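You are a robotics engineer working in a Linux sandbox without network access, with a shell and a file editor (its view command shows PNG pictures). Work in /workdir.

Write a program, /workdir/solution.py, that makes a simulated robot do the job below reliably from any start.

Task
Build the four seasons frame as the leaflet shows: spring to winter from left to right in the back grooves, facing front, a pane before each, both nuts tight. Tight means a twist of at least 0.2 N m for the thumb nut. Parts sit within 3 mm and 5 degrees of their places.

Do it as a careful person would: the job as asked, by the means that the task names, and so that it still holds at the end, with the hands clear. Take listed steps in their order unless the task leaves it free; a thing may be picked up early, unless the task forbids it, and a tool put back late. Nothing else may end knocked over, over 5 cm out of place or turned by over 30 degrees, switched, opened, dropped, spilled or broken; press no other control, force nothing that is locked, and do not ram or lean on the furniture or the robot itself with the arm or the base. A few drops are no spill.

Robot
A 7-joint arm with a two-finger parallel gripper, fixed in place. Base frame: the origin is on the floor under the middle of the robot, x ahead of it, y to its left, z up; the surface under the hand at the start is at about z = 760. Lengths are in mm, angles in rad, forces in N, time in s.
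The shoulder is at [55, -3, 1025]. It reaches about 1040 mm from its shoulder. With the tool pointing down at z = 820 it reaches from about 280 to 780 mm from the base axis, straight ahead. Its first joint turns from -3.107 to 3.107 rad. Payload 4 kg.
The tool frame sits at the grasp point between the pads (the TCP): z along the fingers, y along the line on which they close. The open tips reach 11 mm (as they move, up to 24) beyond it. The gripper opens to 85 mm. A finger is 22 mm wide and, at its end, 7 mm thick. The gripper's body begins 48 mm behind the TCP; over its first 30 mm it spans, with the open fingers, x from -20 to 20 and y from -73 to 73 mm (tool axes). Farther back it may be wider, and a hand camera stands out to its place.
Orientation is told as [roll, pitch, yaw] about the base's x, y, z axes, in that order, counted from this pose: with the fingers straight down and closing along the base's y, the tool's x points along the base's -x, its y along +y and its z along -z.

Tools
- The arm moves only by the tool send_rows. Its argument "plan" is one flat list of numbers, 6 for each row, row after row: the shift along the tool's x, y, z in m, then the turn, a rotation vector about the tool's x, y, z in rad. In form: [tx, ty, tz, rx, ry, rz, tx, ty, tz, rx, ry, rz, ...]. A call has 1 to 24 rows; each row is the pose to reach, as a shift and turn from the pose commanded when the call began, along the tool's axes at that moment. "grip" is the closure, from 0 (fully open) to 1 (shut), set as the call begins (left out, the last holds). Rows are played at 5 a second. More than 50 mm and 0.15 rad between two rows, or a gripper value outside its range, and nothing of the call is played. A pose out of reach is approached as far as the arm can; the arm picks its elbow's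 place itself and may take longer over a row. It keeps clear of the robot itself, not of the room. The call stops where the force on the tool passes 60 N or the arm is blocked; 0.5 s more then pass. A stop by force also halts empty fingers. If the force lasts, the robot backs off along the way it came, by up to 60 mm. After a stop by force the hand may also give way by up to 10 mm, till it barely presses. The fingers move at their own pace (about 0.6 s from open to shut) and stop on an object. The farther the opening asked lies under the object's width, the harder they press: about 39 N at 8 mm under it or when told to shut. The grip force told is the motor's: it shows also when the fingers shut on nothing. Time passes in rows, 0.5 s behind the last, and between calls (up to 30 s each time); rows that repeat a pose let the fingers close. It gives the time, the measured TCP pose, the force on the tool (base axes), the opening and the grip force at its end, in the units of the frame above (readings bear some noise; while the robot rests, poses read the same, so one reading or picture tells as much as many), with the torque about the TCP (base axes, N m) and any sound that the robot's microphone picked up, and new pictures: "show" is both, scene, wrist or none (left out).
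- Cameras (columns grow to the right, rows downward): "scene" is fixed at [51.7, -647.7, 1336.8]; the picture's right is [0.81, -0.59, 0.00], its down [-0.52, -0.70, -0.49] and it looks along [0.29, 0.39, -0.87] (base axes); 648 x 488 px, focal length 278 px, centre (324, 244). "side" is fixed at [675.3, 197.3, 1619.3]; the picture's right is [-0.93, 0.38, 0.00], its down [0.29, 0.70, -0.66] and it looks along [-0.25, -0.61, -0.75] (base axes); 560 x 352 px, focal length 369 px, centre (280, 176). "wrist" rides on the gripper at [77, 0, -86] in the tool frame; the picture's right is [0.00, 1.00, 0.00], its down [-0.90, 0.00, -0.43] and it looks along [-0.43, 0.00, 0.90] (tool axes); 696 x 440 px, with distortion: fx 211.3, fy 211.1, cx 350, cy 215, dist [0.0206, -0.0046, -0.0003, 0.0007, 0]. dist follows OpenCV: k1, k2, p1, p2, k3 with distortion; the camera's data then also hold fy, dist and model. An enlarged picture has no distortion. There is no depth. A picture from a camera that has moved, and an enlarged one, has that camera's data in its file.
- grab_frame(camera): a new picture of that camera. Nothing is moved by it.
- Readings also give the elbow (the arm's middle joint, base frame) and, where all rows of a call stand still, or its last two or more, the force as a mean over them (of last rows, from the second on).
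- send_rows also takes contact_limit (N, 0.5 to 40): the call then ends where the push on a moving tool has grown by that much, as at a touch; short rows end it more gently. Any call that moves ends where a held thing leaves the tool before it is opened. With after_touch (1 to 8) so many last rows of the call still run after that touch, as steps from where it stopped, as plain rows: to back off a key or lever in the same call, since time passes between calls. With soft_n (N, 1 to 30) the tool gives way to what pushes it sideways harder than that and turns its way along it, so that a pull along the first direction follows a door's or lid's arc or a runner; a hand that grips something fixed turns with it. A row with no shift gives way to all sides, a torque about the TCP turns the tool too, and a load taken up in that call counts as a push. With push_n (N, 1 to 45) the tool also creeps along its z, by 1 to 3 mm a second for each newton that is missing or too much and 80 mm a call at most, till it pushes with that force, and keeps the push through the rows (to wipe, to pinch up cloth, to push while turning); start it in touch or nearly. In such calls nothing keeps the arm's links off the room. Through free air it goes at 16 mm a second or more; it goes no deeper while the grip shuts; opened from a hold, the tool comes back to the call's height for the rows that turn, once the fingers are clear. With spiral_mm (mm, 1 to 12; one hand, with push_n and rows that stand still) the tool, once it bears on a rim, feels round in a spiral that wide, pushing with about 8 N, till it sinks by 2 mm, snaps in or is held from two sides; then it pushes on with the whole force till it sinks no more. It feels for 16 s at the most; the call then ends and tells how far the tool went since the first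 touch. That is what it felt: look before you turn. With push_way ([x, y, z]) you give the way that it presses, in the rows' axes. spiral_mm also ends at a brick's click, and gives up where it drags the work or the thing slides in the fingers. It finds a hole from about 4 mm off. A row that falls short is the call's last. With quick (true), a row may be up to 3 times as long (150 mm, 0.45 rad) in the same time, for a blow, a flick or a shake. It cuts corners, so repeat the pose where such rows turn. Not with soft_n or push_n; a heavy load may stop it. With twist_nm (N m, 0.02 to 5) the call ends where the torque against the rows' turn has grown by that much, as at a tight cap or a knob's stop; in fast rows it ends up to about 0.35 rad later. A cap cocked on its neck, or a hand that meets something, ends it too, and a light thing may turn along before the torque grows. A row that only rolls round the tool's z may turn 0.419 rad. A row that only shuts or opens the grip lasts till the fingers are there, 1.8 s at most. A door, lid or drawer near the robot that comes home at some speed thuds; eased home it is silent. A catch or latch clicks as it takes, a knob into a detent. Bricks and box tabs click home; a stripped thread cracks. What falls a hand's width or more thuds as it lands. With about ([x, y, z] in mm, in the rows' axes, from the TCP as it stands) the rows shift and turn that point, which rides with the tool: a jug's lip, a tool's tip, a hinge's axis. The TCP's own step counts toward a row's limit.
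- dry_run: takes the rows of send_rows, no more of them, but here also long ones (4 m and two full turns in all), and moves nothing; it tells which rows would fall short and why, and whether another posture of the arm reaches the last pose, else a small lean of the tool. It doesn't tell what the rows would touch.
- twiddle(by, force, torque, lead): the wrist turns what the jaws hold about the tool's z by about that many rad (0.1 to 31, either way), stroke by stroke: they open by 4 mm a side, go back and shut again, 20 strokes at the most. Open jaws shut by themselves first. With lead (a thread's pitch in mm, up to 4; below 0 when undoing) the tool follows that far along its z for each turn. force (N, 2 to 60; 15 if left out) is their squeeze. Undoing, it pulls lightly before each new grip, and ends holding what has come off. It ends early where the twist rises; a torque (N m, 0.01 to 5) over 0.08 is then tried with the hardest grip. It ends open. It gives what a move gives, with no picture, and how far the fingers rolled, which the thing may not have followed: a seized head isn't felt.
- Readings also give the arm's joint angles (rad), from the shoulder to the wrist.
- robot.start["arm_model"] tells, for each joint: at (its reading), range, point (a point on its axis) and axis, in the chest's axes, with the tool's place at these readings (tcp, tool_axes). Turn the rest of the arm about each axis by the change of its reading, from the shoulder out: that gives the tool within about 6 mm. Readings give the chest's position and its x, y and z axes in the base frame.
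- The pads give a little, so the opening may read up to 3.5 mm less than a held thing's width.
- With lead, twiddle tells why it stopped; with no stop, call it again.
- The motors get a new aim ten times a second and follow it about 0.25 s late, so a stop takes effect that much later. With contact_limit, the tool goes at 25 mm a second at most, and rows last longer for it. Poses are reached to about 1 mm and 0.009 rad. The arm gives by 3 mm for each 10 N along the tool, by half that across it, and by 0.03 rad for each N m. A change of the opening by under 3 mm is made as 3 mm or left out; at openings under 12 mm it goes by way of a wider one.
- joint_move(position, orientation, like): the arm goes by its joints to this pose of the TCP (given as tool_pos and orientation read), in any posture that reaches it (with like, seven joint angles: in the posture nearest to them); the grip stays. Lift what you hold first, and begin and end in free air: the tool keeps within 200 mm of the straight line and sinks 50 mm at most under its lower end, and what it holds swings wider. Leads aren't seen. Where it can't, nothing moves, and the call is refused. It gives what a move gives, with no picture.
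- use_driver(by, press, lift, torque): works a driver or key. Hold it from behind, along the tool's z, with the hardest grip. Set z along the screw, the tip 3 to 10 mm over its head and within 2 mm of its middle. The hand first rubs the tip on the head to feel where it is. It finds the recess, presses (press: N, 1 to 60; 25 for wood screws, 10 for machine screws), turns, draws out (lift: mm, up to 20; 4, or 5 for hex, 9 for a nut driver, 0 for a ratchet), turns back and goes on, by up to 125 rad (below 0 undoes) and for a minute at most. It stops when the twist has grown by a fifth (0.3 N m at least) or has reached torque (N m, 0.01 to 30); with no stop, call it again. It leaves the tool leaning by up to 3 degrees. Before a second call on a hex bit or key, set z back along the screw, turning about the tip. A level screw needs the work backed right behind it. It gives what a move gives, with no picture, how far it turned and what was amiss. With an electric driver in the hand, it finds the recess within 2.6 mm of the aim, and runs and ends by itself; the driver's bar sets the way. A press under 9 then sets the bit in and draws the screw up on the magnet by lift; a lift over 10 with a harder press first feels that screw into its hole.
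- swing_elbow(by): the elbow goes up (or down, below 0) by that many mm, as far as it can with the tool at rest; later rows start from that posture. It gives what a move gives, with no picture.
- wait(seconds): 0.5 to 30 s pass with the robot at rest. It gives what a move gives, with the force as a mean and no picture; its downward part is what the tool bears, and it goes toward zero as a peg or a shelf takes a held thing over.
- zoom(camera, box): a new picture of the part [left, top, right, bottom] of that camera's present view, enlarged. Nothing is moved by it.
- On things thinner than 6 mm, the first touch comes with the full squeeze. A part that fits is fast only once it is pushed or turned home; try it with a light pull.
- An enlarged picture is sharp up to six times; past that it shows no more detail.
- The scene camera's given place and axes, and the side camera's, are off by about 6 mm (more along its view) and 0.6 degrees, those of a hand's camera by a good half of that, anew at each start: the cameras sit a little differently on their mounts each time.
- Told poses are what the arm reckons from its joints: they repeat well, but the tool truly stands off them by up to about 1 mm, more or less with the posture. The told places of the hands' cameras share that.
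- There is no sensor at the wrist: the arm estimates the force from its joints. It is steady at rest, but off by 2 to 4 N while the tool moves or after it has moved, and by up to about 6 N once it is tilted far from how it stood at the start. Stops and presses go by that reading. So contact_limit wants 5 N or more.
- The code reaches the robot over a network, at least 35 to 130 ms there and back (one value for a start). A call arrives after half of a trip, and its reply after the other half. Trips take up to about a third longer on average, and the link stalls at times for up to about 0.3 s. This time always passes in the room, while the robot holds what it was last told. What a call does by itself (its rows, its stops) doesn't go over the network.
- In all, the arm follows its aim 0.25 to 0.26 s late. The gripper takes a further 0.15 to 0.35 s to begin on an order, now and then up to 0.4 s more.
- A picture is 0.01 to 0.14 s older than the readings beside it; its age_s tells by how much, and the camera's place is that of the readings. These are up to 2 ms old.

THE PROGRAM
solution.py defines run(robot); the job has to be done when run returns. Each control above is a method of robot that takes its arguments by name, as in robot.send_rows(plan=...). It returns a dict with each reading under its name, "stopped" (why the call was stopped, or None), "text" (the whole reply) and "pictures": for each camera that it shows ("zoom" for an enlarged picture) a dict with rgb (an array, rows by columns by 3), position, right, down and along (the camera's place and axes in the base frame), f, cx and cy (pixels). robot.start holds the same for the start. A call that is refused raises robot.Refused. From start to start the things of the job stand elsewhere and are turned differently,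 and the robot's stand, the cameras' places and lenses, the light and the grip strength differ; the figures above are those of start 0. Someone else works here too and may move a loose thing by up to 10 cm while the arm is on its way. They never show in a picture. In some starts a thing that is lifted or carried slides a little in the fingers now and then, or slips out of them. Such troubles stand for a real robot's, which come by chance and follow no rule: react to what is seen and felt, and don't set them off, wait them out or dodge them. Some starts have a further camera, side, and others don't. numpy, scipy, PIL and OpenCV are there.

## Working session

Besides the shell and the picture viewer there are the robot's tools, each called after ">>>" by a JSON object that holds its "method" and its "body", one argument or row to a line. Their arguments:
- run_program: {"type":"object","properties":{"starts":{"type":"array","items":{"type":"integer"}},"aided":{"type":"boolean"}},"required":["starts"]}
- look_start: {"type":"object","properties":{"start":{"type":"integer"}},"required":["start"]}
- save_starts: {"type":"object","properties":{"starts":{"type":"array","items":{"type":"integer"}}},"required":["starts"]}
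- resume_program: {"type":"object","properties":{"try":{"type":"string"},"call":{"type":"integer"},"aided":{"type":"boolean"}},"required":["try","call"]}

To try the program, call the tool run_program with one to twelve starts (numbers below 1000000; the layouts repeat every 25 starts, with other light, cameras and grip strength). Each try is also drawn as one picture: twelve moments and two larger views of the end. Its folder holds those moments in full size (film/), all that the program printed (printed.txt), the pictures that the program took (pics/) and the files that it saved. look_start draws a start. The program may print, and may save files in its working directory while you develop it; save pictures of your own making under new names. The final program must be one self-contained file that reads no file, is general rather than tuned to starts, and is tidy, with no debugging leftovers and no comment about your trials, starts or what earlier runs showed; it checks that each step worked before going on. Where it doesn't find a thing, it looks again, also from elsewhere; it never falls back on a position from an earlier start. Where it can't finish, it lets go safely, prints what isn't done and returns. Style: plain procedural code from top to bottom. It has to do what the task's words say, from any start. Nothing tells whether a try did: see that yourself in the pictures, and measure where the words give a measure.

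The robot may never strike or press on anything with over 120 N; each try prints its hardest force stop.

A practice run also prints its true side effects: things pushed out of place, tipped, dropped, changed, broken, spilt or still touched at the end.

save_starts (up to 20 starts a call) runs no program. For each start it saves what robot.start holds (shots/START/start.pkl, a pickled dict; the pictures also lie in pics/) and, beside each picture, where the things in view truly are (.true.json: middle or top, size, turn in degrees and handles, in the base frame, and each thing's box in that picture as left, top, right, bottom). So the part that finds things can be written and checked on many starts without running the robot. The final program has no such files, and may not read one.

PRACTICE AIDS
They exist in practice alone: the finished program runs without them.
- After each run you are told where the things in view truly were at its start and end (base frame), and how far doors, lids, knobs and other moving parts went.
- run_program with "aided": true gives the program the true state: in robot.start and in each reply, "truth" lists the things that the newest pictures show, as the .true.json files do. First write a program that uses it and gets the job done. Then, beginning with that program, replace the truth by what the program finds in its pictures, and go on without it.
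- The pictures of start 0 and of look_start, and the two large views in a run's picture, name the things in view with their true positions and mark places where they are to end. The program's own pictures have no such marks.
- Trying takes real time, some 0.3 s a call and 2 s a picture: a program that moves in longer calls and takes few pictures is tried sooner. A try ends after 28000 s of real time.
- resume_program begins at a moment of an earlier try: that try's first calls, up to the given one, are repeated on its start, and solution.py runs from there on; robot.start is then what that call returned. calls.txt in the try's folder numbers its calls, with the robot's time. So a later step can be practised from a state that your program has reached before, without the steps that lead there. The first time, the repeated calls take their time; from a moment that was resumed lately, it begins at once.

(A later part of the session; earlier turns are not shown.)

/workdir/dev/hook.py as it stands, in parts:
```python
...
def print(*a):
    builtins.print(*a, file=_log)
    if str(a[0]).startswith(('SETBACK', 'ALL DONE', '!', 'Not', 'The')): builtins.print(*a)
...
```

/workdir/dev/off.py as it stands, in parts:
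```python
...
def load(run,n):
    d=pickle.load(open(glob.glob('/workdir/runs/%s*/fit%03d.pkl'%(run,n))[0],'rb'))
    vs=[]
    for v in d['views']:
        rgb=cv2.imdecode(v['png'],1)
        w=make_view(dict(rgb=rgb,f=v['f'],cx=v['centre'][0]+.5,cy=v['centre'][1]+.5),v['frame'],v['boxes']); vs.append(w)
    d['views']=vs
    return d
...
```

```bash
cd /workdir; cat dev/p2_motion.py dev/p3_find.py
```

```text
# ---------------------------------------------------------------- moving and looking
# "job" is one dict that holds the robot, its latest readings and all that has been found.

def note(job, reply):
    """Keeps the readings of a reply."""
    axes = Rotation.from_euler("xyz", reply["orientation"]).as_matrix() @ TOOL_DOWN
    job.update(tool=pose(reply["tool_pos"], axes), width=reply["width"], joints=reply["joint angles"],
               force=np.array(reply.get("mean force", reply["ft_force"])))
    return reply


def closure(width):
    """The grip value that opens the fingers to this width."""
    return float(np.clip(1 - width / 85.0, 0, 1))


def tool_pose(position, azimuth, pitch=0.0):
    """Fingers down, camera on the side of the azimuth; pitch swings the fingers to that side."""
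    return pose(position, rot_z(azimuth + np.pi) @ TOOL_DOWN @ rot([0, pitch, 0]))


def raised(frame, height):
    return pose((0, 0, height)) @ frame


def wrap(angle):
    return (angle + np.pi) % (2 * np.pi) - np.pi


def bearing(frame):
    return np.arctan2(frame[1, 3], frame[0, 3])


def reachable(job, tool):
    return np.linalg.norm(apply(tool, (0, 0, -WRIST_TO_TCP)) - job["shoulder"]) <= EASY_REACH


def pulled_in(job, tool):
    """The pose, moved toward the robot as far as is needed to reach it."""
    tool = tool.copy()
    inward = job["shoulder"][:2] - tool[:2, 3]
    while not reachable(job, tool):
        tool[:2, 3] += 2 * inward / np.linalg.norm(inward)
    return tool


def follow(job, poses, stride=40.0, **options):
    """Moves the tool along straight lines through the poses. Tells whether it got through."""
    path, start = [], job["aim"]
    for end in poses:
        step = difference(start, end)
        count = max(1, int(np.ceil(max(np.linalg.norm(step[:3]) / stride, np.linalg.norm(step[3:]) / 0.13))))
        path += [shifted(start, step * (k + 1) / count) for k in range(count)]
        start = end
    for first in range(0, len(path), 24):
        rows = [difference(job["aim"], p) * (1e-3, 1e-3, 1e-3, 1, 1, 1) for p in path[first:first + 24]]
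        reply = note(job, job["robot"].send_rows(plan=np.ravel(rows).tolist(), **options))
        job["aim"] = path[first:first + 24][-1]
        if reply["stopped"]:
            job["aim"] = job["tool"]
            return False
    return True


def glide(job, poses, stride=40.0, **options):
    """A move through free air, which ends at rest."""
    if not follow(job, list(poses) + [poses[-1]], stride, **options):
        raise Setback("the arm was stopped on its way")
    miss = difference(job["aim"], job["tool"])
    job["aim"] = shifted(job["aim"], 0.3 * miss)
    if np.linalg.norm(miss[:3]) > 6:
        raise Setback("the arm did not reach its pose")


def travel(job, goal, height, **options):
    """Up to a safe height, across, and down to the goal; the wrist turns the way its joint allows."""
    start = job["aim"]
    over_start, over_goal = (pulled_in(job, raised(end, max(0, height - end[2, 3]))) for end in (start, goal))
    turn = wrap(heading(goal) - heading(start))
    roll = job["joints"][6] + turn - wrap(bearing(goal) - bearing(start))
    if abs(roll) > ROLL_LIMIT + 0.2:
        turn -= 2 * np.pi * np.sign(roll)
    way = [over_start]
    if abs(turn) > 2:
        way.append(pose((over_start[:3, 3] + over_goal[:3, 3]) / 2, rot_z(turn / 2) @ start[:3, :3]))
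    glide(job, way + [over_goal, goal], **options)


def align(job, goal, point):
    """Brings a point that rides with the tool over the place that it has at the goal pose."""
    glide(job, [goal], 15)
    for _ in range(2):
        miss = apply(job["tool"], point) - apply(goal, point)
        if np.linalg.norm(miss[:2]) < 0.6:
            break
        job["aim"] = pose(miss) @ goal
        follow(job, [goal, goal])


def set_opening(job, width):
    """Opens or shuts the fingers where they are, and tells the opening that results."""
    note(job, job["robot"].send_rows(plan=[0.0] * 6, grip=closure(width)))
    return job["width"]


def picture_frame(picture):
    axes = np.array([picture["right"], picture["down"], picture["along"]], float).T
    return pose(picture["position"], Rotation.from_matrix(axes).as_matrix())


def look(job, points=None, margin=12):
    """A view from the hand's camera, enlarged as far as it still shows these points."""
    lens = job["lens"]
    size = np.array(lens["rgb"].shape[1::-1], float)
    centre, half = size / 2, size / 2
    if points is not None:
        eye = {"frame": job["tool"] @ job["mount"] @ job["correction"], "f": lens["f"],
               "centre": np.array([lens["cx"], lens["cy"]])}
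        pixels = np.clip(project(eye, points), 0, size)
        low, high = pixels.min(0) - margin, pixels.max(0) + margin
        half = size / 2 * np.clip(np.max((high - low) / size), 1 / 6, 1)
        centre = np.clip((low + high) / 2, half, size - half)
    box = np.r_[centre - half, centre + half].tolist()
    picture = job["robot"].zoom(camera="wrist", box=box)["pictures"]["zoom"]
    return make_view(picture, picture_frame(picture) @ job["correction"], hand_boxes(job["tool"], job["width"]))


def corners(part, frame):
    return apply(frame, part["edges"].reshape(-1, 3))


def camera_pose(job, eye, azimuth, pitch=0.0):
    """The tool pose that puts the hand's camera at eye, or nearer to the robot if that is too far."""
    tool = tool_pose(eye, azimuth, pitch)
    tool[:3, 3] -= tool[:3, :3] @ job["mount"][:3, 3]
    return pulled_in(job, tool)


# ---------------------------------------------------------------- finding the things

def top_view(view, height, cell, half_size):
    """The view's features redrawn on a level plane below its camera, and that map's corner."""
    corner = view["frame"][:2, 3] - half_size
    steps = np.arange(0, 2 * half_size, cell)
    points = np.stack(np.broadcast_arrays(corner[0] + steps, corner[1] + steps[:, None], height), axis=-1)
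    seen = in_sight(view, points, [])
    return sample(view["features"], project(view, points)), seen, corner


def rectangles(view, height, length, width, tint, cell=3.0, half_size=660.0, count=4):
    """The likeliest poses of a level rectangle of this size, judged by the contrast along its sides.

    tint weighs brightness, redness and yellowness so that the rectangle stands out from its ground.
    """
    chart, seen, corner = top_view(view, height, cell, half_size)
    seen = cv2.erode(seen.astype(np.uint8), np.ones((7, 7), np.uint8))
    chart = cv2.GaussianBlur(chart @ np.array(tint, np.float32), (0, 0), 1.2)
    slope_y, slope_x = (np.gradient(chart, axis=a) * seen for a in (0, 1))
    size = len(chart)
    spans = (int(round(length / cell / 2)), int(round(width / cell / 2)))
    candidates = []
    for angle in np.radians(np.arange(0, 180, 2)):
        warp = cv2.getRotationMatrix2D((size / 2, size / 2), np.degrees(angle), 1)
        cos, sin = float(np.cos(angle)), float(np.sin(angle))
        score = 0
        for axis, slope in enumerate((cos * slope_x + sin * slope_y, cos * slope_y - sin * slope_x)):
            window = (1, spans[1]) if axis == 0 else (spans[0], 1)
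            side = cv2.blur(cv2.warpAffine(slope / (np.abs(slope) + 0.04), warp, (size, size)), window)
            for sign in (-1, 1):
                for along in (-spans[1 - axis] // 2, spans[1 - axis] // 2):
                    score = score + sign * np.roll(side, (sign * spans[axis], along), (1 - axis, axis))
        peaks = (score == cv2.dilate(score, np.ones((15, 15), np.uint8))) & (score > max(2.0, 0.7 * score.max()))
        for row, column in np.argwhere(peaks):
            spot = corner + cell * cv2.invertAffineTransform(warp) @ (column, row, 1)
            candidates.append((score[row, column], pose((*spot, height), rot_z(angle))))
    chosen = []
    for _, frame in sorted(candidates, key=lambda c: -c[0]):
        if len(chosen) < count and all(np.linalg.norm(frame[:2, 3] - f[:2, 3]) > width / 2 for f in chosen):
            chosen.append(frame)
    return chosen


def turned_round(frame):
    return frame @ pose(axes=rot_z(np.pi))


def assembly(job, name, without=None):
    """The model of the base or of a board with the parts that are on it now."""
    parts = [p for p in job["parts"] if p is not without]
    if name == "base":
        return combined((BASE, np.eye(4)), *[(p["model"], p["seat"]) for p in parts if p["state"] == "built"])
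    return combined((BOARDS[name], np.eye(4)),
                    *[(p["model"], p["place"]) for p in parts if p["board"] == name and p["state"] == "stored"])


def survey_pose(direction, radius=450.0, height=420.0):
    """A high pose from which the hand's camera looks straight down."""
    return tool_pose((radius * np.cos(direction), radius * np.sin(direction), TABLE_Z + height), direction, 0.44)


def find_assembly(job, name, view):
    """The pose of the base or of a board in a survey view, or None."""
    shape = assembly(job, name)
    height = job["table"] + (BASE_HEIGHT if name == "base" else BOARD_HEIGHT)
    length, width = 2 * shape["edges"][:4, 0, :2].max(0)
    best = {"quality": 0.0}
    for guess in rectangles(view, height, length, width, (0, -0.5, -0.5) if name == "base" else (-1, 0, 0)):
        close = look(job, corners(shape, guess))
        for frame in (guess, turned_round(guess)):
            found = fit([close], shape, frame, (6, 6, 3, 0.004, 0.004, 0.025))
            if found["count"] > 30 and found["quality"] > best["quality"]:
                best = found
        if best["quality"] > 0.4:
            return upright(best["frame"])
    return None


def survey(job, names, **options):
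    """Finds the named assemblies from above, looking from further places for those not seen."""
    missing = list(names)
    for direction, radius in ((-0.75, 450), (-0.35, 480), (-1.15, 480), (-0.75, 350), (0.05, 450), (-1.5, 450)):
        travel(job, survey_pose(direction, radius), job["table"] + 260, **options)
        view = look(job)
        for name in list(missing):
            frame = find_assembly(job, name, view)
            if frame is not None:
                job[name] = frame
                missing.remove(name)
        if not missing:
            return
    raise Setback("the %s was not found" % " and the ".join(missing))


def calibrate(job):
    """Views the base from several sides, and works out its pose and how the hand's camera truly sits."""
    base = job["base"]
    sightings = []
    for spot, turn, pitch in (((0, 0, 230), 1.57, 0.0), ((0, 0, 175), 3.0, 0.0), ((0, -60, 190), 1.57, -0.35),
                              ((-70, 0, 160), 0.0, 0.0), ((40, 0, 175), -0.9, 0.0), ((-30, 0, 260), 0.0, 0.3),
                              ((60, 0, 170), 0.0, -0.3)):
        azimuth = job["azimuth"] + turn
        glide(job, [tool_pose(apply(base, spot), azimuth, pitch)])
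        view = look(job, corners(BASE, base))
        found = fit([view], BASE, base, (5, 5, 3, 0.008, 0.008, 0.015))
        if found["quality"] > 0.35:
            sightings.append((view, found))
    if len(sightings) < 5:
        raise Setback("the base was not seen well enough")

    def misses(x):
        parts = [x / (3, 3, 3, 0.006, 0.006, 0.006, 10, 10, 0.5, 0.001, 0.001, 0.1)]
        for view, found in sightings:
            pieces = found["pieces"]
            seen = project(dict(view, frame=shifted(view["frame"], x[:6])), apply(shifted(level, x[6:]), pieces["points"]))
            miss = ((seen - found["matches"]) * pieces["normal"]).sum(1) / pieces["scale"]
            parts.append(miss * np.sqrt(found["support"]) / 0.5)
        return np.concatenate(parts)

    level = pose((*base[:2, 3], job["table"] + BASE_HEIGHT), base[:3, :3])
    x = least_squares(misses, np.zeros(12), loss="soft_l1", x_scale="jac").x
    job["correction"] = shifted(job["correction"], x[:6])
    job["base"] = upright(shifted(level, x[6:]))
    return [view for view, _ in sightings]


def patch_colour(view, frame, xs, zs):
    """The median colour of a patch on a picture's face."""
    grid = np.stack(np.broadcast_arrays(np.array(xs, float), -1.5, np.array(zs, float)[:, None]), axis=-1)
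    return np.median(sample(view["rgb"], project(view, apply(frame, grid))).reshape(-1, 3), axis=0) + 1.0


def read_seasons(job):
    """Looks at the pictures from their front and names each by the colour of its tree."""
    pictures = [p for p in job["parts"] if p["name"] == "picture"]
    shape = assembly(job, "plate board")
    for board in (job["plate board"], turned_round(job["plate board"])):
        travel(job, camera_pose(job, apply(board, (48, -170, 330)), job["azimuth"]), job["table"] + 200)
        board = upright(fit([look(job, corners(shape, board))], shape, board, (6, 6, 3, 0.002, 0.002, 0.012))["frame"])
        frames = [board @ p["place"] for p in pictures]
        view = look(job, np.concatenate([corners(PLATE, f) for f in frames]))
        trees = np.log([patch_colour(view, f, range(-13, 14), range(48, 71))
                        / patch_colour(view, f, (-26, -25, -24, 24, 25, 26), range(45, 81)) for f in frames])
        gaps = trees[:, None] - np.log(list(SEASONS.values()))
        gaps = np.linalg.norm(gaps - 0.7 * gaps.mean(2, keepdims=True), axis=2)
        rows, columns = linear_sum_assignment(gaps)
        debug('season gaps', gaps.round(2).tolist())
        if gaps[rows, columns].mean() < 0.3:
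            job["plate board"] = board
            for picture, column in zip(pictures, columns):
                picture["season"] = list(SEASONS)[column]
            return
    raise Setback("the pictures could not be told apart")


def brass_spots(view, height, cell=1.5, half_size=390.0):
    """Places of nut-sized spots that are yellower or shine brighter than all round them, the clearest first."""
    chart, seen, corner = top_view(view, height, cell, half_size)
    shifts = [(round(22 / cell * np.sin(a)), round(22 / cell * np.cos(a))) for a in np.arange(12) * np.pi / 6]
    score = 0
    for tint in ((0, 0.3, 1), (0.5, 0, -0.5)):
        level = cv2.GaussianBlur(chart @ np.array(tint, np.float32), (0, 0), 4.5 / cell)
        ring = np.sort([np.roll(level, shift, (0, 1)) for shift in shifts], axis=0)[-3]
        score = np.maximum(score, cv2.GaussianBlur(level - ring, (0, 0), 3 / cell) * seen)
    peaks = np.argwhere((score == cv2.dilate(score, np.ones((21, 21), np.uint8))) & (score > 0.12))
    peaks = sorted(peaks, key=lambda p: -score[tuple(p)])[:6]
    debug('spots', [((corner + cell * p[::-1]).round().tolist(), round(float(score[tuple(p)]), 2)) for p in peaks])
    return [np.r_[corner + cell * p[::-1], height] for p in peaks]


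def match_nut(views, centre, slack):
    """The pose of a nut, lying flat or leaning, with its middle within about slack of centre, or None."""
    leans = [tilt * np.array([np.cos(a), np.sin(a), 0]) for tilt in (0.55, 0.95) for a in np.arange(8) * np.pi / 4]
    needed, best = 0.38, None
    for turn, give in [((0, 0, 0), 0.005)] + [(turn, 0.2) for turn in leans]:
        guess = pose(centre, rot(turn)) @ pose((0, 0, NUT_HEIGHT / 2))
        found = fit(views, NUT, guess, (slack, slack, slack, give, give, 0))
        found = fit(views, NUT, found["frame"], (1, 1, 1, give / 2, give / 2, 0))
        flat = not np.any(turn)
        if found["quality"] > needed and found["count"] > 24 and (flat or 0.35 < lean(found["frame"]) < 1.2):
            needed, best = found["quality"] + 0.1 * flat, found["frame"]
        if needed > 0.65:
            break
    return best


def nut_middle(frame):
    return apply(frame, (0, 0, -NUT_HEIGHT / 2))


def around(point, radius):
    return point + radius * np.r_[np.eye(3), -np.eye(3)]


def sight_nut(job, centre):
    """Looks at a nut from two sides and tells its pose, or None if there is none."""
    azimuth = np.arctan2(centre[1], centre[0])
    views = []
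    for side in (-60, 60):
        eye = centre + rot_z(azimuth) @ (35, side, 0)
        eye[2] = job["table"] + 265
        travel(job, camera_pose(job, eye, azimuth), job["table"] + 170, grip=closure(60))
        views.append(look(job, around(centre, 32)))
    return match_nut(views, centre, 3)


def find_nut(job):
    """The pose of a loose nut, and the places of other spots that may be nuts."""
    frame_boxes = placed_boxes(assembly(job, "base"), job["base"])
    frame_boxes = [(frame, limits + (-6, 6)) for frame, limits in frame_boxes]
    for spot, height in (((-20, -60), 330), ((-80, -20), 400), ((-20, 60), 400), ((120, -60), 400), ((-220, -60), 400)):
        eye = apply(job["post board"], (*spot, height))
        travel(job, camera_pose(job, eye, np.arctan2(eye[1], eye[0]), 0.3), job["table"] + 200, grip=0.0)
        view = look(job)
        spots = [s for s in brass_spots(view, job["table"] + 13) if in_sight(view, s, frame_boxes)]
        for centre in spots:
            frame = match_nut([look(job, around(centre, 25))], centre, 3)
            if frame is not None:
                frame = sight_nut(job, nut_middle(frame))
                if frame is not None:
                    return frame, [s for s in spots if s is not centre]
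                break
    raise Setback("a thumb nut was not found")


def sight_assembly(job, name, points, spread, others=()):
    """Measures the base or a board anew around some points. Tells whether it is still about there."""
    view = look(job, points, 20)
    found = fit([view], assembly(job, name), job[name], spread, others)
    if found["quality"] < 0.3 or found["count"] < 20:
        return None
    job[name] = upright(found["frame"])
    return view
```

```bash
cd /workdir; cat dev/p4_job.py; cat dev/hook.py dev/dbg.py dev/build.sh dev/resume.py dev/off.py dev/noscrew.py dev/scan.py
```

```text
# ---------------------------------------------------------------- taking the parts

def grasp_pose(job, point, azimuth, lift=20):
    """The most upright pose that has the shut fingertips at a point and can also be raised by lift."""
    tools = [tool_pose(point, azimuth, pitch) @ pose((0, 0, -fingertip(0)))
             for pitch in np.radians(sorted(range(-32, 33, 2), key=abs))]
    for tool in tools:
        if reachable(job, raised(tool, lift)):
            return tool
    return min(tools, key=lambda t: np.linalg.norm(apply(t, (0, 0, -WRIST_TO_TCP)) - job["shoulder"]))


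def sight_stored(job, part, azimuth):
    """Looks at a part on its board from close by and tells its pose."""
    name = part["board"]
    frame = job[name] @ part["place"]
    eye = apply(frame, (50, -45, 0))
    eye[2] = job["table"] + 270
    travel(job, camera_pose(job, eye, azimuth), job["table"] + 165, grip=closure(50))
    shape = assembly(job, name)
    view = look(job, corners(part["model"], frame), 30)
    board = fit([view], shape, job[name], (4, 4, 2, 0.002, 0.002, 0.012))
    if board["quality"] < 0.3:
        raise Setback("the %s is not where it was" % name)
    job[name] = upright(board["frame"])
    others = placed_boxes(assembly(job, name, part), board["frame"])
    found = fit([view], part["model"], board["frame"] @ part["place"], (0.7, 0.5, 0.4, 0.015, 0.004, 0.01), others)
    if found["quality"] < 0.3:
        raise Setback("a %s is not on its board" % part["name"])
    return found["frame"]


def take(job, part, frame, point, azimuth, thickness):
    """Grips a part across its y axis with the fingertips at a point of it, and lifts it clear.

    Returns the part's pose in the tool's frame.
    """
    grasp = grasp_pose(job, apply(frame, point), azimuth)
    grasp = raised(grasp, 6 * abs(grasp[2, 0]))
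    above = corners(part["model"], frame)[:, 2].max() + 8 - apply(grasp, (0, 0, fingertip(0)))[2]
    glide(job, [pulled_in(job, raised(grasp, above + 30)), pulled_in(job, raised(grasp, above))],
          grip=closure(thickness + 18))
    if not follow(job, [grasp, grasp], 10, contact_limit=15) or np.linalg.norm(difference(grasp, job["tool"])[:3]) > 3:
        raise Setback("the fingers did not get round the %s" % part["name"])
    width = set_opening(job, 0)
    held = inv(job["tool"]) @ frame
    trace(job, 'gripped', held)
    if abs(width - thickness) > 2:
        raise Setback("the fingers missed the %s" % part["name"])
    square = np.sign(held[1, 1])
    held = pose((held[0, 3], 0, held[2, 3]),
                rot([0, np.arctan2(held[0, 2], held[2, 2]) + np.pi, 0]) @ np.diag([-square, square, -1]))
    follow(job, [raised(job["aim"], 20)], 8)
    glide(job, [pulled_in(job, raised(job["aim"], job["table"] + CARRY_HEIGHT - frame[2, 3] - 20))])
    return held


# ---------------------------------------------------------------- fitting the parts

def in_hand(job, view):
    """The view with all its poses counted from the tool."""
    back = inv(job["tool"])
    return dict(view, frame=back @ view["frame"], boxes=[(back @ f, limits) for f, limits in view["boxes"]])


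def touch(job, depth):
    """Lowers the tool until what it holds bears on something. Tells whether it did within depth."""
    floor = job["aim"][2, 3] - depth
    while not follow(job, [raised(job["aim"], floor - job["aim"][2, 3])], 1.5, contact_limit=6):
        start = job["tool"][2, 3]
        follow(job, [raised(job["aim"], -2)] * 2)
        if job["tool"][2, 3] > start - 1.1:
            return True
    return False


def measure_held(job, part, held, rest):
    """Finds how a part sits in the fingers: its length by a touch on rest, its lean from two pictures."""
    shape = part["model"]
    hover = raised(rest, 22) @ inv(held)
    travel(job, hover, job["table"] + CARRY_HEIGHT + hover[2, 3] - rest[2, 3] - 22)
    views = [in_hand(job, look(job, corners(shape, job["tool"] @ held), 15))]
    glide(job, [raised(hover, -10)], 10)
    if not touch(job, 24):
        raise Setback("the %s is not in the fingers as it was" % part["name"])
    frame = job["tool"] @ held
    debug('touch', round(rest[2, 3] - frame[2, 3], 2), job['force'])
    held = inv(job["tool"]) @ raised(frame, rest[2, 3] - frame[2, 3])
    glide(job, [raised(rest, 14) @ inv(held)], 10)
    views.append(in_hand(job, look(job, corners(shape, job["tool"] @ held), 15)))
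    found = fit(views, shape, held, (2.5, 0.4, 0.15, 0.006, 0.04, 0.006))
    debug('truth', truth_in(job, part, job['tool'] @ found["frame"]))
    return found["frame"]


def sight_base(job, part, held, x):
    """Measures the base anew from where the hand is now, around a place along it."""
    points = [(x + dx, y, z) for dx in (-70, 70) for y in (-34, 34) for z in (0, 60)]
    view = look(job, apply(job["base"], points), 5)
    found = fit([view], assembly(job, "base"), job["base"], (1, 1, 0.3, 0.001, 0.001, 0.002),
                placed_boxes(part["model"], job["tool"] @ held))
    if found["quality"] < 0.3:
        raise Setback("the base is not where it was")
    job["base"] = upright(found["frame"])
    return job["base"]


def enter_corner_first(job, held, mouth, corner, play, tilt, press):
    """Dips a leading corner into an opening, slides it against the opening's side and sets the part upright.

    Tells whether the part has entered.
    """
    corner, tilt = np.array(corner, float), np.array(tilt)
    side = np.sign(corner)

    def tool_for(outward, depth, share):
        axes = rot(share * tilt)
        spot = corner + side * outward - (0, 0, depth)
        return mouth @ pose(spot - axes @ corner, axes) @ inv(held)

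    glide(job, [tool_for(play - 1.8, -9, 1)], 20)
    align(job, tool_for(play - 1.8, -3, 1), apply(held, corner))
    trace(job, 'aligned', inv(mouth) @ job["tool"] @ held @ pose(corner))
    follow(job, [tool_for(play - 1.8, press, 1)], 2)
    trace(job, 'dipped', inv(mouth) @ job["tool"] @ held @ pose(corner))
    follow(job, [tool_for(play + 2.2, press, 1)], 1)
    trace(job, 'slid', inv(mouth) @ job["tool"] @ held @ pose(corner))
    follow(job, [tool_for(play + 1.5, press + 0.5, 0.5), tool_for(play + 0.5, press + 1.5, 0.2), tool_for(0, press + 3, 0)], 4)
    trace(job, 'upright', inv(mouth) @ job["tool"] @ held @ pose(corner))
    return height_over(job, held, mouth) < -press - 0.5


def height_over(job, held, frame):
    return (inv(frame) @ job["tool"] @ held)[2, 3]


def check_seated(job, part):
    """Looks at a part that has been let go and tells whether it sits in its place."""
    frame = job["base"] @ part["seat"]
    view = look(job, corners(part["model"], frame))
    found = fit([view], part["model"], frame, (1, 1, 3, 0.01, 0.01, 0.01), placed_boxes(assembly(job, "base", part), job["base"]))
    miss = difference(frame, found["frame"])
    debug('seated', miss.round(3), truth_in(job, part, frame))
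    return found["quality"] > 0.35 and np.abs(miss[:3]).max() < 2.5


def build_post(job, part):
    frame = sight_stored(job, part, heading(job["post board"] @ part["place"]))
    held = take(job, part, frame, (0, 0, POST_LENGTH - 26), heading(frame), 14)
    x = part["seat"][0, 3]
    sy = 1 if x >= 0 else -1
    for sx in (1, -1, 1, -1):
        held = measure_held(job, part, held, job["base"] @ pose((x, 21, 0)) @ QUARTER_TURN)
        mouth = sight_base(job, part, held, x) @ pose((x, 0, 0)) @ QUARTER_TURN
        if enter_corner_first(job, held, mouth, (8 * sx, 3 * sy, 0), 0.35, (-0.21 * sy, 0.09 * sx, 0), 2.6):
            follow(job, [raised(job["aim"], -14)], 2, contact_limit=12)
            trace(job, 'home', inv(mouth) @ job["tool"] @ held)
            if height_over(job, held, mouth) < 1.5 - TENON:
                break
        glide(job, [raised(job["aim"], 14 - height_over(job, held, mouth))], 5)
    else:
        raise Setback("a post did not go into its mortise")
    set_opening(job, 28)
    glide(job, [raised(job["tool"], 70)])
    part["state"] = "built"
    check_seated(job, part)


def build_plate(job, part):
    frame = sight_stored(job, part, heading(job["plate board"]))
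    held = take(job, part, frame, (0, 0, PLATE_HEIGHT - PLATE_GRIP), heading(frame), 3)
    x, y = part["seat"][:2, 3]
    inward = -np.sign(x)
    for side in (-inward, inward, -inward, inward):
        held = measure_held(job, part, held, job["base"] @ pose((x + inward * PITCH / 2, 0, POST_TOP)))
        base = sight_base(job, part, held, x)
        mouth = base @ pose((x, y, POST_TOP))
        if enter_corner_first(job, held, mouth, (side * PLATE_WIDTH / 2, 0, 0), 0.7, (0, side * 0.14, 0), 4.0):
            sink = height_over(job, held, base) + 3
            if part["name"] == "pane":
                tips = apply(inv(base) @ job["tool"], [(dx, 0, fingertip(0)) for dx in (-11, 11)])
                sink = tips[:, 2].min() - PLATE_HEIGHT - 1.5
            start = job["tool"][2, 3]
            follow(job, [raised(job["aim"], -sink)], 5, contact_limit=10)
            trace(job, 'home', inv(base @ part["seat"]) @ job["tool"] @ held)
            if start - job["tool"][2, 3] > sink - 5:
                break
        glide(job, [raised(job["aim"], 14 - height_over(job, held, mouth))], 10)
    else:
        raise Setback("a %s did not go into its grooves" % part["name"])
    set_opening(job, 16)
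    glide(job, [raised(job["tool"], 50), camera_pose(job, apply(job["base"], (x + 30, -90, 250)), job["azimuth"])])
    part["state"] = "built"
    check_seated(job, part)


def build_rail(job, part):
    frame = job["post board"] @ part["place"]
    if np.dot(frame[:2, 0], frame[:2, 3]) < 0:
        part["place"] = turned_round(part["place"])
    frame = sight_stored(job, part, heading(job["post board"] @ part["place"]))
    held = take(job, part, frame, (38, 0, -3), heading(frame), RAIL_WIDTH)
    for attempt in range(4):
        hover = raised(job["base"], STUD_TOP + 8) @ inv(held)
        travel(job, hover, hover[2, 3] + 25)
        view = look(job, apply(job["tool"] @ held, [(x, y, 10) for x in (50, 142) for y in (-20, 20)]))
        found = fit([in_hand(job, view)], RAIL, held, (2, 0.4, 1, 0.006, 0.02, 0.008))
        held = found["frame"]
        debug('truth', truth_in(job, part, job['tool'] @ held))
        base = sight_base(job, part, held, 75)
        align(job, raised(base, STUD_TOP + 3) @ inv(held), apply(held, (0, 0, 0)))
        trace(job, 'aligned', inv(base) @ job["tool"] @ held)
        follow(job, [raised(job["aim"], POST_TOP - STUD_TOP - 6)], 1.5, contact_limit=8)
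        trace(job, 'home', inv(base) @ job["tool"] @ held)
        if height_over(job, held, base) < POST_TOP + 2.5:
            break
    else:
        raise Setback("the rail did not go onto the studs")
    set_opening(job, 46)
    glide(job, [raised(job["tool"], 50), camera_pose(job, apply(job["base"], (30, -90, 330)), job["azimuth"])])
    part["state"] = "built"
    check_seated(job, part)


def nut_grasp(job, nut, spots):
    """The upright tool pose on a nut's wheel that leaves the hand the most room."""
    obstacles = [box for name in ("base", *BOARDS) for box in placed_boxes(assembly(job, name), job[name])]
    obstacles += [box for spot in spots for box in placed_boxes(NUT, pose((*spot[:2], job["table"] + 21)))]
    point = apply(nut, (0, 0, -WHEEL_HEIGHT / 2)) + (0, 0, WHEEL_HEIGHT / 2 - NUT_GRIP)
    if lean(nut) > 0.3:
        point[2] = max(point[2], job["table"] + BOARD_HEIGHT + 0.5)
        turns = [np.clip(wrap(np.arctan2(nut[1, 2], nut[0, 2]) - bearing(nut)), -2.85, 2.85)]
    else:
        turns = np.radians(sorted(range(-160, 161, 10), key=abs))

    def room(tool):
        gap = clearance(apply(raised(tool, 1), hand_points(38)), obstacles)
        return round(min(gap, 5) - 10 * abs(tool[2, 0]))

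    return max((grasp_pose(job, point, bearing(nut) + turn, 10) for turn in turns), key=room)


def lay_flat(job, held, spots):
    """Sets a nut that was gripped at a slant down on a free part of the post board."""
    places = [apply(job["post board"], (-5, y, NUT_HEIGHT + 1.5)) for y in (-50, -10, 30)]
    place = max(places, key=lambda p: min([np.linalg.norm((p - s)[:2]) for s in spots] + [70]))
    slant = np.arctan2(held[0, 2], -held[2, 2])
    tool = tool_pose((0, 0, 0), np.arctan2(place[1], place[0]), np.clip(slant, -0.3, 0.7))
    tool[:3, 3] = place - apply(tool @ held, (0, 0, 0))
    travel(job, raised(tool, 15), tool[2, 3] + CARRY_HEIGHT)
    follow(job, [tool, tool], 3, contact_limit=8)
    set_opening(job, 40)
    glide(job, [raised(job["tool"], 60)])


def take_nut(job):
    """Grips a loose nut squarely by its wheel, and tells its pose in the tool's frame."""
    for _ in range(5):
        nut, spots = find_nut(job)
        grasp = nut_grasp(job, nut, spots)
        travel(job, pulled_in(job, raised(grasp, 30)), job["table"] + 170, grip=closure(38))
        view = look(job, around(nut_middle(nut), 25))
        if fit([view], NUT, nut, (1, 1, 0.5, 0.01, 0.01, 0))["quality"] < 0.3:
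            continue
        if (follow(job, [raised(grasp, 12), grasp, grasp], 10, contact_limit=10)
                and abs(set_opening(job, 0) - 2 * NUT_RADIUS) < 2.5):
            held = inv(job["tool"]) @ nut
            trace(job, 'gripped', held)
            glide(job, [raised(job["aim"], 15)], 10)
            if -held[2, 2] > np.cos(0.05):
                return pose((held[0, 3], 0, held[2, 3]), np.diag([1.0, -1, -1]))
            lay_flat(job, held, spots)
        else:
            set_opening(job, 38)
            glide(job, [raised(job["tool"], 40)])
    raise Setback("a thumb nut could not be gripped")


def nut_height(job, stud):
    """How far the top of the nut on a stud lies above the stud's top, or None if no nut is seen there."""
    view = look(job, around(stud[:3, 3], 28))
    found = fit([view], NUT, raised(stud, 6), (0.4, 0.4, 4, 0.005, 0.005, 0))
    return found["frame"][2, 3] - stud[2, 3] if found["quality"] > 0.3 else None


def screw_down(job, stud):
    """Turns the nut in the fingers down its stud until it is tight. Tells whether it is."""
    seat = POST_TOP + RAIL_HEIGHT + NUT_HEIGHT - STUD_TOP

    def twiddle(angle, torque, **options):
        reply = note(job, job["robot"].twiddle(by=angle, lead=THREAD_PITCH, torque=torque, **options))
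        job["aim"] = job["tool"]
        return reply

    def centred(height):
        return tool_pose(apply(stud, (0, 0, height + fingertip(25) - NUT_GRIP)), heading(job["tool"]))

    reply = twiddle(6.0, RUN_DOWN_TORQUE)
    for _ in range(7):
        glide(job, [raised(job["aim"], 24)], 15, grip=closure(44))
        height = nut_height(job, stud)
        debug('nut height', height, reply["stopped"])
        if height is None:
            return False
        glide(job, [centred(height + 8)], 15, grip=closure(36))
        align(job, centred(height), (0, 0, fingertip(25)))
        if reply["stopped"] and height < seat + 2.2:
            debug('before', truth_nut(job, stud))
            twiddle(1.0, FINAL_TORQUE, force=60)
            debug('after', truth_nut(job, stud))
            return True
        reply = twiddle(31.0, RUN_DOWN_TORQUE)
    return False


def build_nut(job, part):
    held = take_nut(job)
    x = part["seat"][0, 3]
    for _ in range(4):
        hover = job["base"] @ pose((x, 0, STUD_TOP + NUT_HEIGHT + 32)) @ inv(held)
        travel(job, hover, hover[2, 3] + 10)
        view = look(job, around(apply(job["tool"] @ held, (0, 0, 0)), 20))
        held = fit([in_hand(job, view)], NUT, held, (2, 0.5, 0.7, 0.01, 0.05, 0))["frame"]
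        stud = sight_base(job, part, held, x - 20) @ pose((x, 0, STUD_TOP))
        align(job, raised(stud, NUT_HEIGHT + 4) @ inv(held), held[:3, 3])
        trace(job, 'aligned', inv(stud) @ job['tool'] @ held)
        touch(job, 14)
        trace(job, 'touched', inv(stud) @ job['tool'] @ held)
        if height_over(job, held, stud) < NUT_HEIGHT - 2:
            break
    else:
        raise Setback("a thumb nut did not go onto its stud")
    if not screw_down(job, stud):
        raise Setback("a thumb nut did not get tight")
    glide(job, [raised(job["tool"], 50)], grip=closure(44))
    part["state"] = "built"
    check_seated(job, part)


def build(job):
    posts, pictures, panes, rails, nuts = ([p for p in job["parts"] if p["name"] == name]
                                           for name in ("post", "picture", "pane", "rail", "nut"))
    for part, x in zip(posts, MORTISES):
        if part["state"] == "stored":
            part["seat"] = pose((x, 0, -TENON)) @ QUARTER_TURN
            build_post(job, part)
            checkpoint(job)
    if "season" not in pictures[0]:
        read_seasons(job)
        checkpoint(job)
    for season, x in zip(SEASONS, BAYS):
        part = next(p for p in pictures if p["season"] == season)
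        if part["state"] == "stored":
            part["seat"] = pose((x, GROOVE_Y, 0))
            build_plate(job, part)
            checkpoint(job)
    for part, x in zip(panes, BAYS[::-1]):
        if part["state"] == "stored":
            part["seat"] = pose((x, -GROOVE_Y, 0))
            build_plate(job, part)
            checkpoint(job)
    part = rails[0]
    if part["state"] == "stored":
        part["seat"] = pose((0, 0, POST_TOP))
        build_rail(job, part)
        checkpoint(job)
    for part, x in zip(nuts, (STUD_X, -STUD_X)):
        if part["state"] == "stored":
            part["seat"] = pose((x, 0, POST_TOP + RAIL_HEIGHT + NUT_HEIGHT))
            build_nut(job, part)
            checkpoint(job)


def begin(robot):
    start = robot.start
    job = {"robot": robot, "parts": kit_parts(), "table": TABLE_Z, "correction": np.eye(4),
           "lens": start["pictures"]["wrist"]}
    note(job, start)
    job["aim"] = job["tool"]
    job["mount"] = inv(job["tool"]) @ picture_frame(job["lens"])
    job["shoulder"] = np.add(start["arm_model"]["point"][1], start["chest position"])
    first = survey_pose(-0.75)
    angles = Rotation.from_matrix(first[:3, :3] @ TOOL_DOWN).as_euler("xyz")
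    note(job, robot.joint_move(position=first[:3, 3].tolist(), orientation=angles.tolist(),
                               like=[-0.75, -0.1, 0, 1.6, 0, 1.2, 0]))
    job["aim"] = first
    return job


def run(robot):
    job = begin(robot)
    survey(job, ("base", "post board", "plate board"), grip=0.0)
    if np.dot(job["base"][:2, 1], job["base"][:2, 3]) < 0:
        job["base"] = turned_round(job["base"])
    job["azimuth"] = heading(job["base"])
    calibrate(job)
    debug('calib', difference(np.eye(4), job["correction"]).round(4), job["base"][:3, 3], np.degrees(heading(job["base"])))
    checkpoint(job)
    build(job)


# ---- development hooks
import pickle, sys, time, builtins
_log = open('log.txt', 'w', buffering=1)
def print(*a):
    builtins.print(*a, file=_log)
    if str(a[0]).startswith(('SETBACK', 'ALL DONE', '!', 'Not', 'The')): builtins.print(*a)
def truth_nut(job, stud):
    T = job['robot'].grab_frame(camera='wrist').get('truth') or []
    return [(t['centre'], t['yaw']) for t in T if t['name'] == 'thumb nut' and np.linalg.norm(np.array(t['centre']) - stud[:3, 3]) < 20]
np.set_printoptions(suppress=True, linewidth=200)
_fit = fit; _n = [0]; _LOG = []
def fit(views, part, guess, spread, others=()):
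    r = _fit(views, part, guess, spread, others)
    _n[0] += 1
    who = sys._getframe(1).f_code.co_name
    if who in ('match_nut', 'match_lying'):
        _n[0] -= 1
        return r
    return report(who, views, part, guess, spread, others, r)
_match_nut = match_nut
def match_nut(views, centre, slack):
    t = time.process_time()
    r = _match_nut(views, centre, slack)
    _n[0] += 1
    report('match_nut %.1fs %s' % (time.process_time() - t, r is not None), views, NUT, pose(centre), slack, (), _fit(views, NUT, pose(centre) if r is None else r, [.01]*3+[0]*3))
    return r
def report(who, views, part, guess, spread, others, r):
    print('  fit%03d %s q=%.2f n=%d' % (_n[0], who, r['quality'], r['count']), r['frame'][:3, 3].round(1), 'yaw %.1f lean %.1f' % (np.degrees(heading(r['frame'])), np.degrees(lean(r['frame']))), 'd', (difference(guess, r['frame'])*[1,1,1,57.3,57.3,57.3]).round(1))
    for i, v in enumerate(views):
        cv2.imwrite('fit%03d_%d.jpg' % (_n[0], i), draw(v, part, r, i)[..., ::-1], [cv2.IMWRITE_JPEG_QUALITY, 85])
    pickle.dump(dict(views=[dict({k: x for k, x in v.items() if k not in ('features', 'rgb')}, png=cv2.imencode('.png', v['rgb'])[1]) for v in views], part=part, guess=guess, spread=spread, others=others, frame=r['frame']), open('fit%03d.pkl' % _n[0], 'wb'))
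    return r
_note = note
def note(job, reply):
    job['reply'] = reply
    for line in reply['text'].split('\n'):
        if not line.startswith(('time', 'tool_pos', 'orient', 'ft_f', 'mean f', 'wrist_t', 'width', 'grasp_f', 'joint', 'elbow', 'chest')):
            print('  [%.0f s, call %d] %s' % (reply['time'], getattr(job['robot'], 'n', 0), line[:140]))
    return _note(job, reply)
def trace(job, tag, frame=None):
    print('  %s t=%.0f' % (tag, job['reply']['time']), '' if frame is None else (difference(np.eye(4), frame)*[1,1,1,57.3,57.3,57.3]).round(1), 'F', job['force'], 'w', job['width'])
class Counted:
    def __init__(self, robot, n=0):
        self._r = robot; self.n = n; self.start = robot.start; self.Refused = robot.Refused; self.last = robot.start
    def __getattr__(self, name):
        f = getattr(self._r, name)
        def g(**k):
            self.n += 1
            self.last = f(**k)
            return self.last
        return g
def checkpoint(job):
    n = job['robot'].n
    lens = dict(job['lens'], rgb=job['lens']['rgb'].shape)
    pickle.dump(dict({k: v for k, v in job.items() if k not in ('robot', 'reply')}, lens=lens, n=n, fits=_n[0]), open('state_%d.pkl' % n, 'wb'))
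    print('== checkpoint call', n, 't', job['reply']['time'], ''.join(p['state'][0] for p in job['parts']))
def truth_in(job, part, frame):
    T = job['robot'].last.get('truth')
    if not T: return None
    T = T['things'] if isinstance(T, dict) else T
    c = apply(frame, part['model']['boxes'][-1][1].mean(1))
    if part['name'] == 'post': c = apply(frame, (0, 0, 51))
    if part['name'] == 'nut': c = nut_middle(frame)
    t = min(T, key=lambda t: np.linalg.norm(np.array(t['centre']) - c))
    return t['name'], (frame[:3, :3].T @ (np.array(t['centre']) - c)).round(1), t['yaw'], t['tilt']
_run = run
def run(robot):
    if 'RESUME' in globals():
        import base64
        job = pickle.loads(base64.b64decode(RESUME))
        job['robot'] = Counted(robot, job['n']); _n[0] = job['fits']
        job['lens']['rgb'] = np.zeros(job['lens']['rgb'], np.uint8)
        job['reply'] = robot.start
        return guarded(globals().get('experiment', build), job, job['robot'])
    c = Counted(robot)
    return guarded(_run, c, c)
def guarded(f, arg, c):
    try:
        f(arg)
        print('ALL DONE')
    except Setback as e:
        import traceback
        print('SETBACK at call', c.n, e, [fr.name for fr in traceback.extract_tb(e.__traceback__)])
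        for cam in ('wrist', 'scene'):
            r = c.grab_frame(camera=cam)
def debug(*a):
    print('  #', *a)
def draw(view, part, res, i=0, guess=None):
    im=view['rgb'].copy()
    if 'pieces' not in res: return im
    p=res['pieces']; m=p['view']==i
    uv=project(view,apply(res['frame'],p['points'][m])); n=p['normal'][m]; s=res['support'][m]/p['weight'][m]
    for u,nn,ss in zip(uv,n,s):
        t=np.array([nn[1],-nn[0]])*4
        cv2.line(im,tuple(np.rint((u-t)*16).astype(int)),tuple(np.rint((u+t)*16).astype(int)),(0,255,0) if ss>.3 else (255,0,0),1,cv2.LINE_AA,4)
    return im
def told(pic):
    A=np.array([pic['right'],pic['down'],pic['along']],float).T
    return pose(pic['position'],Rotation.from_matrix(A).as_matrix())
def edge_resid(views,part,res):
    p=res['pieces']; out={}
    for k in range(len(p['edge'])):
        if res['support'][k]<.15: continue
        v=views[p['view'][k]]
        r=(res['matches'][k]-project(v,apply(res['frame'],p['points'][k])))@p['normal'][k]
        out.setdefault(p['edge'][k],[]).append((r,p['jacobian'][k,:3]))
    for e,l in sorted(out.items()):
        J=np.array([x[1] for x in l]); r=np.array([x[0] for x in l])
        d=np.linalg.solve(J.T@J+np.eye(3)*.5,J.T@r)
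        print(part['edges'][e].round(1).tolist(),len(l),d.round(2))
#!/bin/bash
cd /workdir
cat dev/p0_head.py dev/p1_vision.py dev/p2_motion.py dev/p3_find.py dev/p4_job.py > solution.py
if [ "$1" != final ]; then cat dev/dbg.py dev/hook.py $1 >> solution.py; fi
python3 -c "import ast;ast.parse(open('/workdir/solution.py').read())"
import sys,glob,base64,subprocess,os
run=glob.glob('/workdir/runs/%s_*'%sys.argv[1])[0]
subprocess.run(['bash','/workdir/dev/build.sh']+sys.argv[3:],check=True)
d=open(run+'/state_%s.pkl'%sys.argv[2],'rb').read()
open('/workdir/solution.py','a').write('\nRESUME = %r\n'%base64.b64encode(d))
print(os.path.basename(run),sys.argv[2])
import sys,pickle,glob,time
sys.path.insert(0,'/workdir/dev')
src=''.join(open('/workdir/dev/'+f).read() for f in ('p0_head.py','p1_vision.py','p2_motion.py','p3_find.py','p4_job.py','dbg.py'))
exec(src)
from mont import mont
np.set_printoptions(suppress=True,linewidth=200)
def debug(*a): print('  #',*a)
def load(run,n):
    d=pickle.load(open(glob.glob('/workdir/runs/%s*/fit%03d.pkl'%(run,n))[0],'rb'))
    vs=[]
    for v in d['views']:
        rgb=cv2.imdecode(v['png'],1)
        w=make_view(dict(rgb=rgb,f=v['f'],cx=v['centre'][0]+.5,cy=v['centre'][1]+.5),v['frame'],v['boxes']); vs.append(w)
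    d['views']=vs
    return d
def load_pic(path):
    import json
    j=json.load(open(path[:-4]+'.json')); j['rgb']=cv2.imread(path)[...,::-1].copy()
    return make_view(j,picture_frame(j))
def screw_down(job, stud):
    set_opening(job, 40)
    return True
import sys,glob,re,os
import numpy as np
for d in sorted(glob.glob('/workdir/runs/%s_*'%sys.argv[1])):
    f=d+'/log.txt' if os.path.exists(d+'/log.txt') else d+'/printed.txt'
    L=open(f).read().split('\n')
    q={}
    for l in L:
        m=re.match(r'\s+fit\d+ (\w+) q=([\d.]+) n=(\d+)',l)
        if m and m[1] not in('find_assembly',): q.setdefault(m[1],[]).append(float(m[2]))
    touch=[float(l.split()[2]) for l in L if l.startswith('  # touch')]
    print('==',os.path.basename(d),[l for l in L if 'checkpoint' in l][-1:] , 'DONE' if 'ALL DONE' in L else '')
    print('   minq',{k:min(v) for k,v in q.items()})
    print('   touch',touch,'aligned',sum('aligned' in l for l in L))
    for l in L:
        if re.search(r'SETBACK|Traceback|Error|out of reach|blocked|left|sound|thud|^ *!',l) or ('stopped' in l and 'as much as was asked' not in l and 'twist' not in l): print('  ',l[:200])
```

```bash
cd /workdir; ls; ls start0/pics; ls runs | tail -30; ls runs/017_start105 | head -30; cat runs/017_start105/printed.txt; ls runs/017_start105/pics | tail -5; python3 - <<'E'
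import json
j=json.load(open('start0/pics/000_scene.json'));print(j)
E
```

```text
dev
dev_bak1
pics
runs
shots
solution.py
start0
000_scene.json
000_scene.png
000_side.json
000_side.png
000_wrist.json
000_wrist.png
009_start2
010_start2
011_start2
012_start0
012_start12
012_start13
012_start19
012_start31
012_start6
013_start2
014_start2
015_start2
016_start0
016_start1
016_start12
016_start13
016_start19
016_start6
017_start103
017_start104
017_start105
017_start107
017_start108
017_start109
017_start110
017_start111
017_start114
017_start115
017_start37
017_start38
calls.txt
film
film.png
fit001.pkl
fit001_0.jpg
fit002.pkl
fit002_0.jpg
fit003.pkl
fit003_0.jpg
fit004.pkl
fit004_0.jpg
fit005.pkl
fit005_0.jpg
fit006.pkl
fit006_0.jpg
fit007.pkl
fit007_0.jpg
fit008.pkl
fit008_0.jpg
fit009.pkl
fit009_0.jpg
fit010.pkl
fit010_0.jpg
fit011.pkl
fit011_0.jpg
fit012.pkl
fit012_0.jpg
fit013.pkl
fit013_0.jpg
fit014.pkl
SETBACK at call 150 the arm was stopped on its way ['guarded', 'run', 'build', 'build_plate', 'take', 'glide']
174_zoom.png
181_wrist.json
181_wrist.png
182_scene.json
182_scene.png
{'position': [51.7, -647.7, 1336.8], 'right': [0.8055, -0.5926, 0.0], 'down': [-0.5178, -0.7038, -0.4864], 'along': [0.2882, 0.3918, -0.8737], 'f': 277.6, 'cx': 324.0, 'cy': 244.0, 'age_s': 0.089}
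```

View /workdir/start0/pics/000_scene.png

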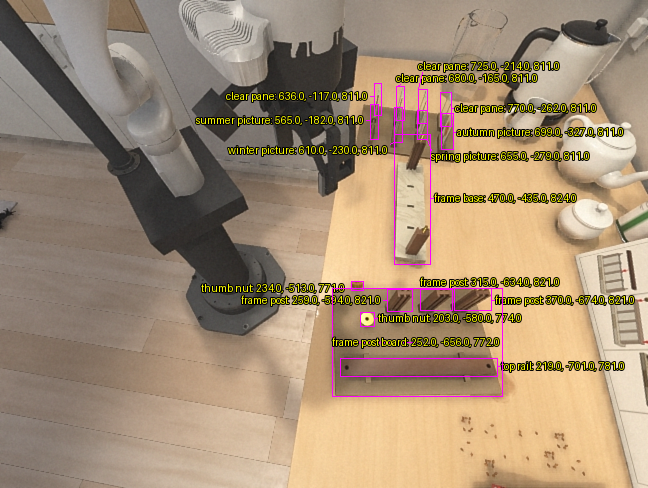

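```bash
cd /workdir; python3 - <<'E'
import cv2,glob,numpy as np
ims=[]
for s in (105,110,109,114):
    f=sorted(glob.glob('runs/017_start%d/pics/*_wrist.png'%s))[-1]
    g=sorted(glob.glob('runs/017_start%d/pics/*_scene.png'%s))[-1]
    a=cv2.imread(f); b=cv2.imread(g)[0:440,200:600]
    ims.append(np.hstack([a,b]))
im=np.vstack([np.hstack(ims[:2]),np.hstack(ims[2:])])
cv2.imwrite('pics/m_drops.png',cv2.resize(im,None,fx=.8,fy=.8,interpolation=cv2.INTER_AREA))
E
for s in 105 110 109 114; do tail -8 runs/017_start$s/log.txt | cut -c1-170; tail -5 runs/017_start$s/calls.txt | cut -c1-200; done
```

```text
  fit039 check_seated q=0.84 n=31 [ 425.2 -415.1  779.1] yaw -135.0 lean 0.1 d [-0.1 -0.2 -0.3  0.1 -0.1 -0. ]
  # seated [-0.116 -0.159 -0.279  0.002 -0.001 -0.   ] ('summer picture', array([0.7, 0.3, 0.6]), -135.0, 0)
== checkpoint call 143 t 212.0 bbbbsbssssssss
  fit040 sight_stored q=0.53 n=130 [ 586.2 -217.8  767.1] yaw -129.7 lean 0.2 d [-0.2 -0.1 -0.4 -0.2 -0.1 -0.1]
  fit041 sight_stored q=0.70 n=32 [ 631.  -317.3  766.7] yaw -129.9 lean 0.2 d [-0.1  0.1 -0.1 -0.  -0.  -0.2]
  gripped t=220 [ -0.6   0.5  95.6 179.9  -0.1   0.1] F [-0.98 -0.83 -0.15] w 2.9
  [223 s, call 150] stopped in row 5: the held thing left the tool; the commanded pose is now the measured one
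SETBACK at call 150 the arm was stopped on its way ['guarded', 'run', 'build', 'build_plate', 'take', 'glide']
148 220.0 s send_rows
149 221.3 s send_rows
150 222.7 s send_rows
151 222.9 s grab_frame
152 223.0 s grab_frame
  fit044 check_seated q=0.83 n=32 [ 416.5 -425.3  779.3] yaw -135.0 lean 0.1 d [ 0.  -0.1 -0.6  0.1 -0.   0. ]
  # seated [ 0.023 -0.059 -0.575  0.001 -0.     0.   ] ('autumn picture', array([ 0.2, -0.6,  0.1]), -135.0, 0)
== checkpoint call 169 t 235.5 bbbbsbbsssssss
  fit045 sight_stored q=0.51 n=184 [ 636.2 -185.5  768.2] yaw -136.6 lean 0.2 d [ 0.   0.3  0.4  0.2 -0.   0.1]
  fit046 sight_stored q=0.72 n=31 [ 578.  -193.9  767.9] yaw -136.7 lean 0.1 d [ 0.   0.  -0.2 -0.   0.  -0.2]
  gripped t=243 [  -0.4   -0.3   96.3 -179.8   -0.3   -0.2] F [ 0.17 -0.62  0.33] w 2.8
  [246 s, call 176] stopped in row 4: the held thing left the tool; the commanded pose is now the measured one
SETBACK at call 176 the arm was stopped on its way ['guarded', 'run', 'build', 'build_plate', 'take', 'glide']
174 243.4 s send_rows
175 244.6 s send_rows
176 245.9 s send_rows
177 246.0 s grab_frame
178 246.0 s grab_frame
  # calib [ 2.3965  1.7779  4.4065 -0.0067  0.0045  0.0048] [ 399.45484767 -364.19529223  779.66717466] -134.94834558117986
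== checkpoint call 20 t 32.0 ssssssssssssss
  fit014 sight_stored q=0.69 n=70 [ 168.8 -584.5  766.8] yaw -125.0 lean 0.1 d [ 3.2 -7.4 -3.5  0.  -0.1 -0.2]
  fit015 sight_stored q=0.71 n=60 [ 175.8 -522.1  768.8] yaw -35.0 lean 0.0 d [-0.1  0.1  0.1  0.1  0.  -0. ]
  gripped t=42 [   0.6   -0.3  100.3 -179.9   -0.2    0. ] F [-0.57 -1.09  0.88] w 13.9
  [46 s, call 28] heard: thud
  [46 s, call 28] stopped in row 9: the held thing left the tool; the commanded pose is now the measured one
SETBACK at call 28 the arm was stopped on its way ['guarded', 'run', 'build', 'build_post', 'measure_held', 'travel', 'glide']
26 42.7 s send_rows
27 44.0 s send_rows
28 46.4 s send_rows
29 46.4 s grab_frame
30 46.5 s grab_frame
  # calib [-0.0112 -0.4121 -0.3052 -0.0056  0.002  -0.0012] [ 364.1706298  -470.80267223  779.60757837] -135.09446266060502
== checkpoint call 20 t 33.2 ssssssssssssss
  fit014 sight_stored q=0.69 n=70 [ 141.5 -698.8  766.5] yaw -120.9 lean 0.2 d [ 0.3 -1.7 -0.7  0.1 -0.2  0.2]
  fit015 sight_stored q=0.71 n=59 [ 144.1 -636.1  768.5] yaw -31.0 lean 0.2 d [ 0.   0.1  0.2  0.  -0.  -0. ]
  gripped t=43 [  0.    0.2  99.7 179.9  -0.2  -0.1] F [ 0.66  0.28 -1.99] w 14.0
  [48 s, call 28] heard: thud
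  [48 s, call 28] stopped in row 9: the held thing left the tool; the commanded pose is now the measured one
SETBACK at call 28 the arm was stopped on its way ['guarded', 'run', 'build', 'build_post', 'measure_held', 'travel', 'glide']
26 44.4 s send_rows
27 45.8 s send_rows
28 48.3 s send_rows
29 48.4 s grab_frame
30 48.5 s grab_frame
```

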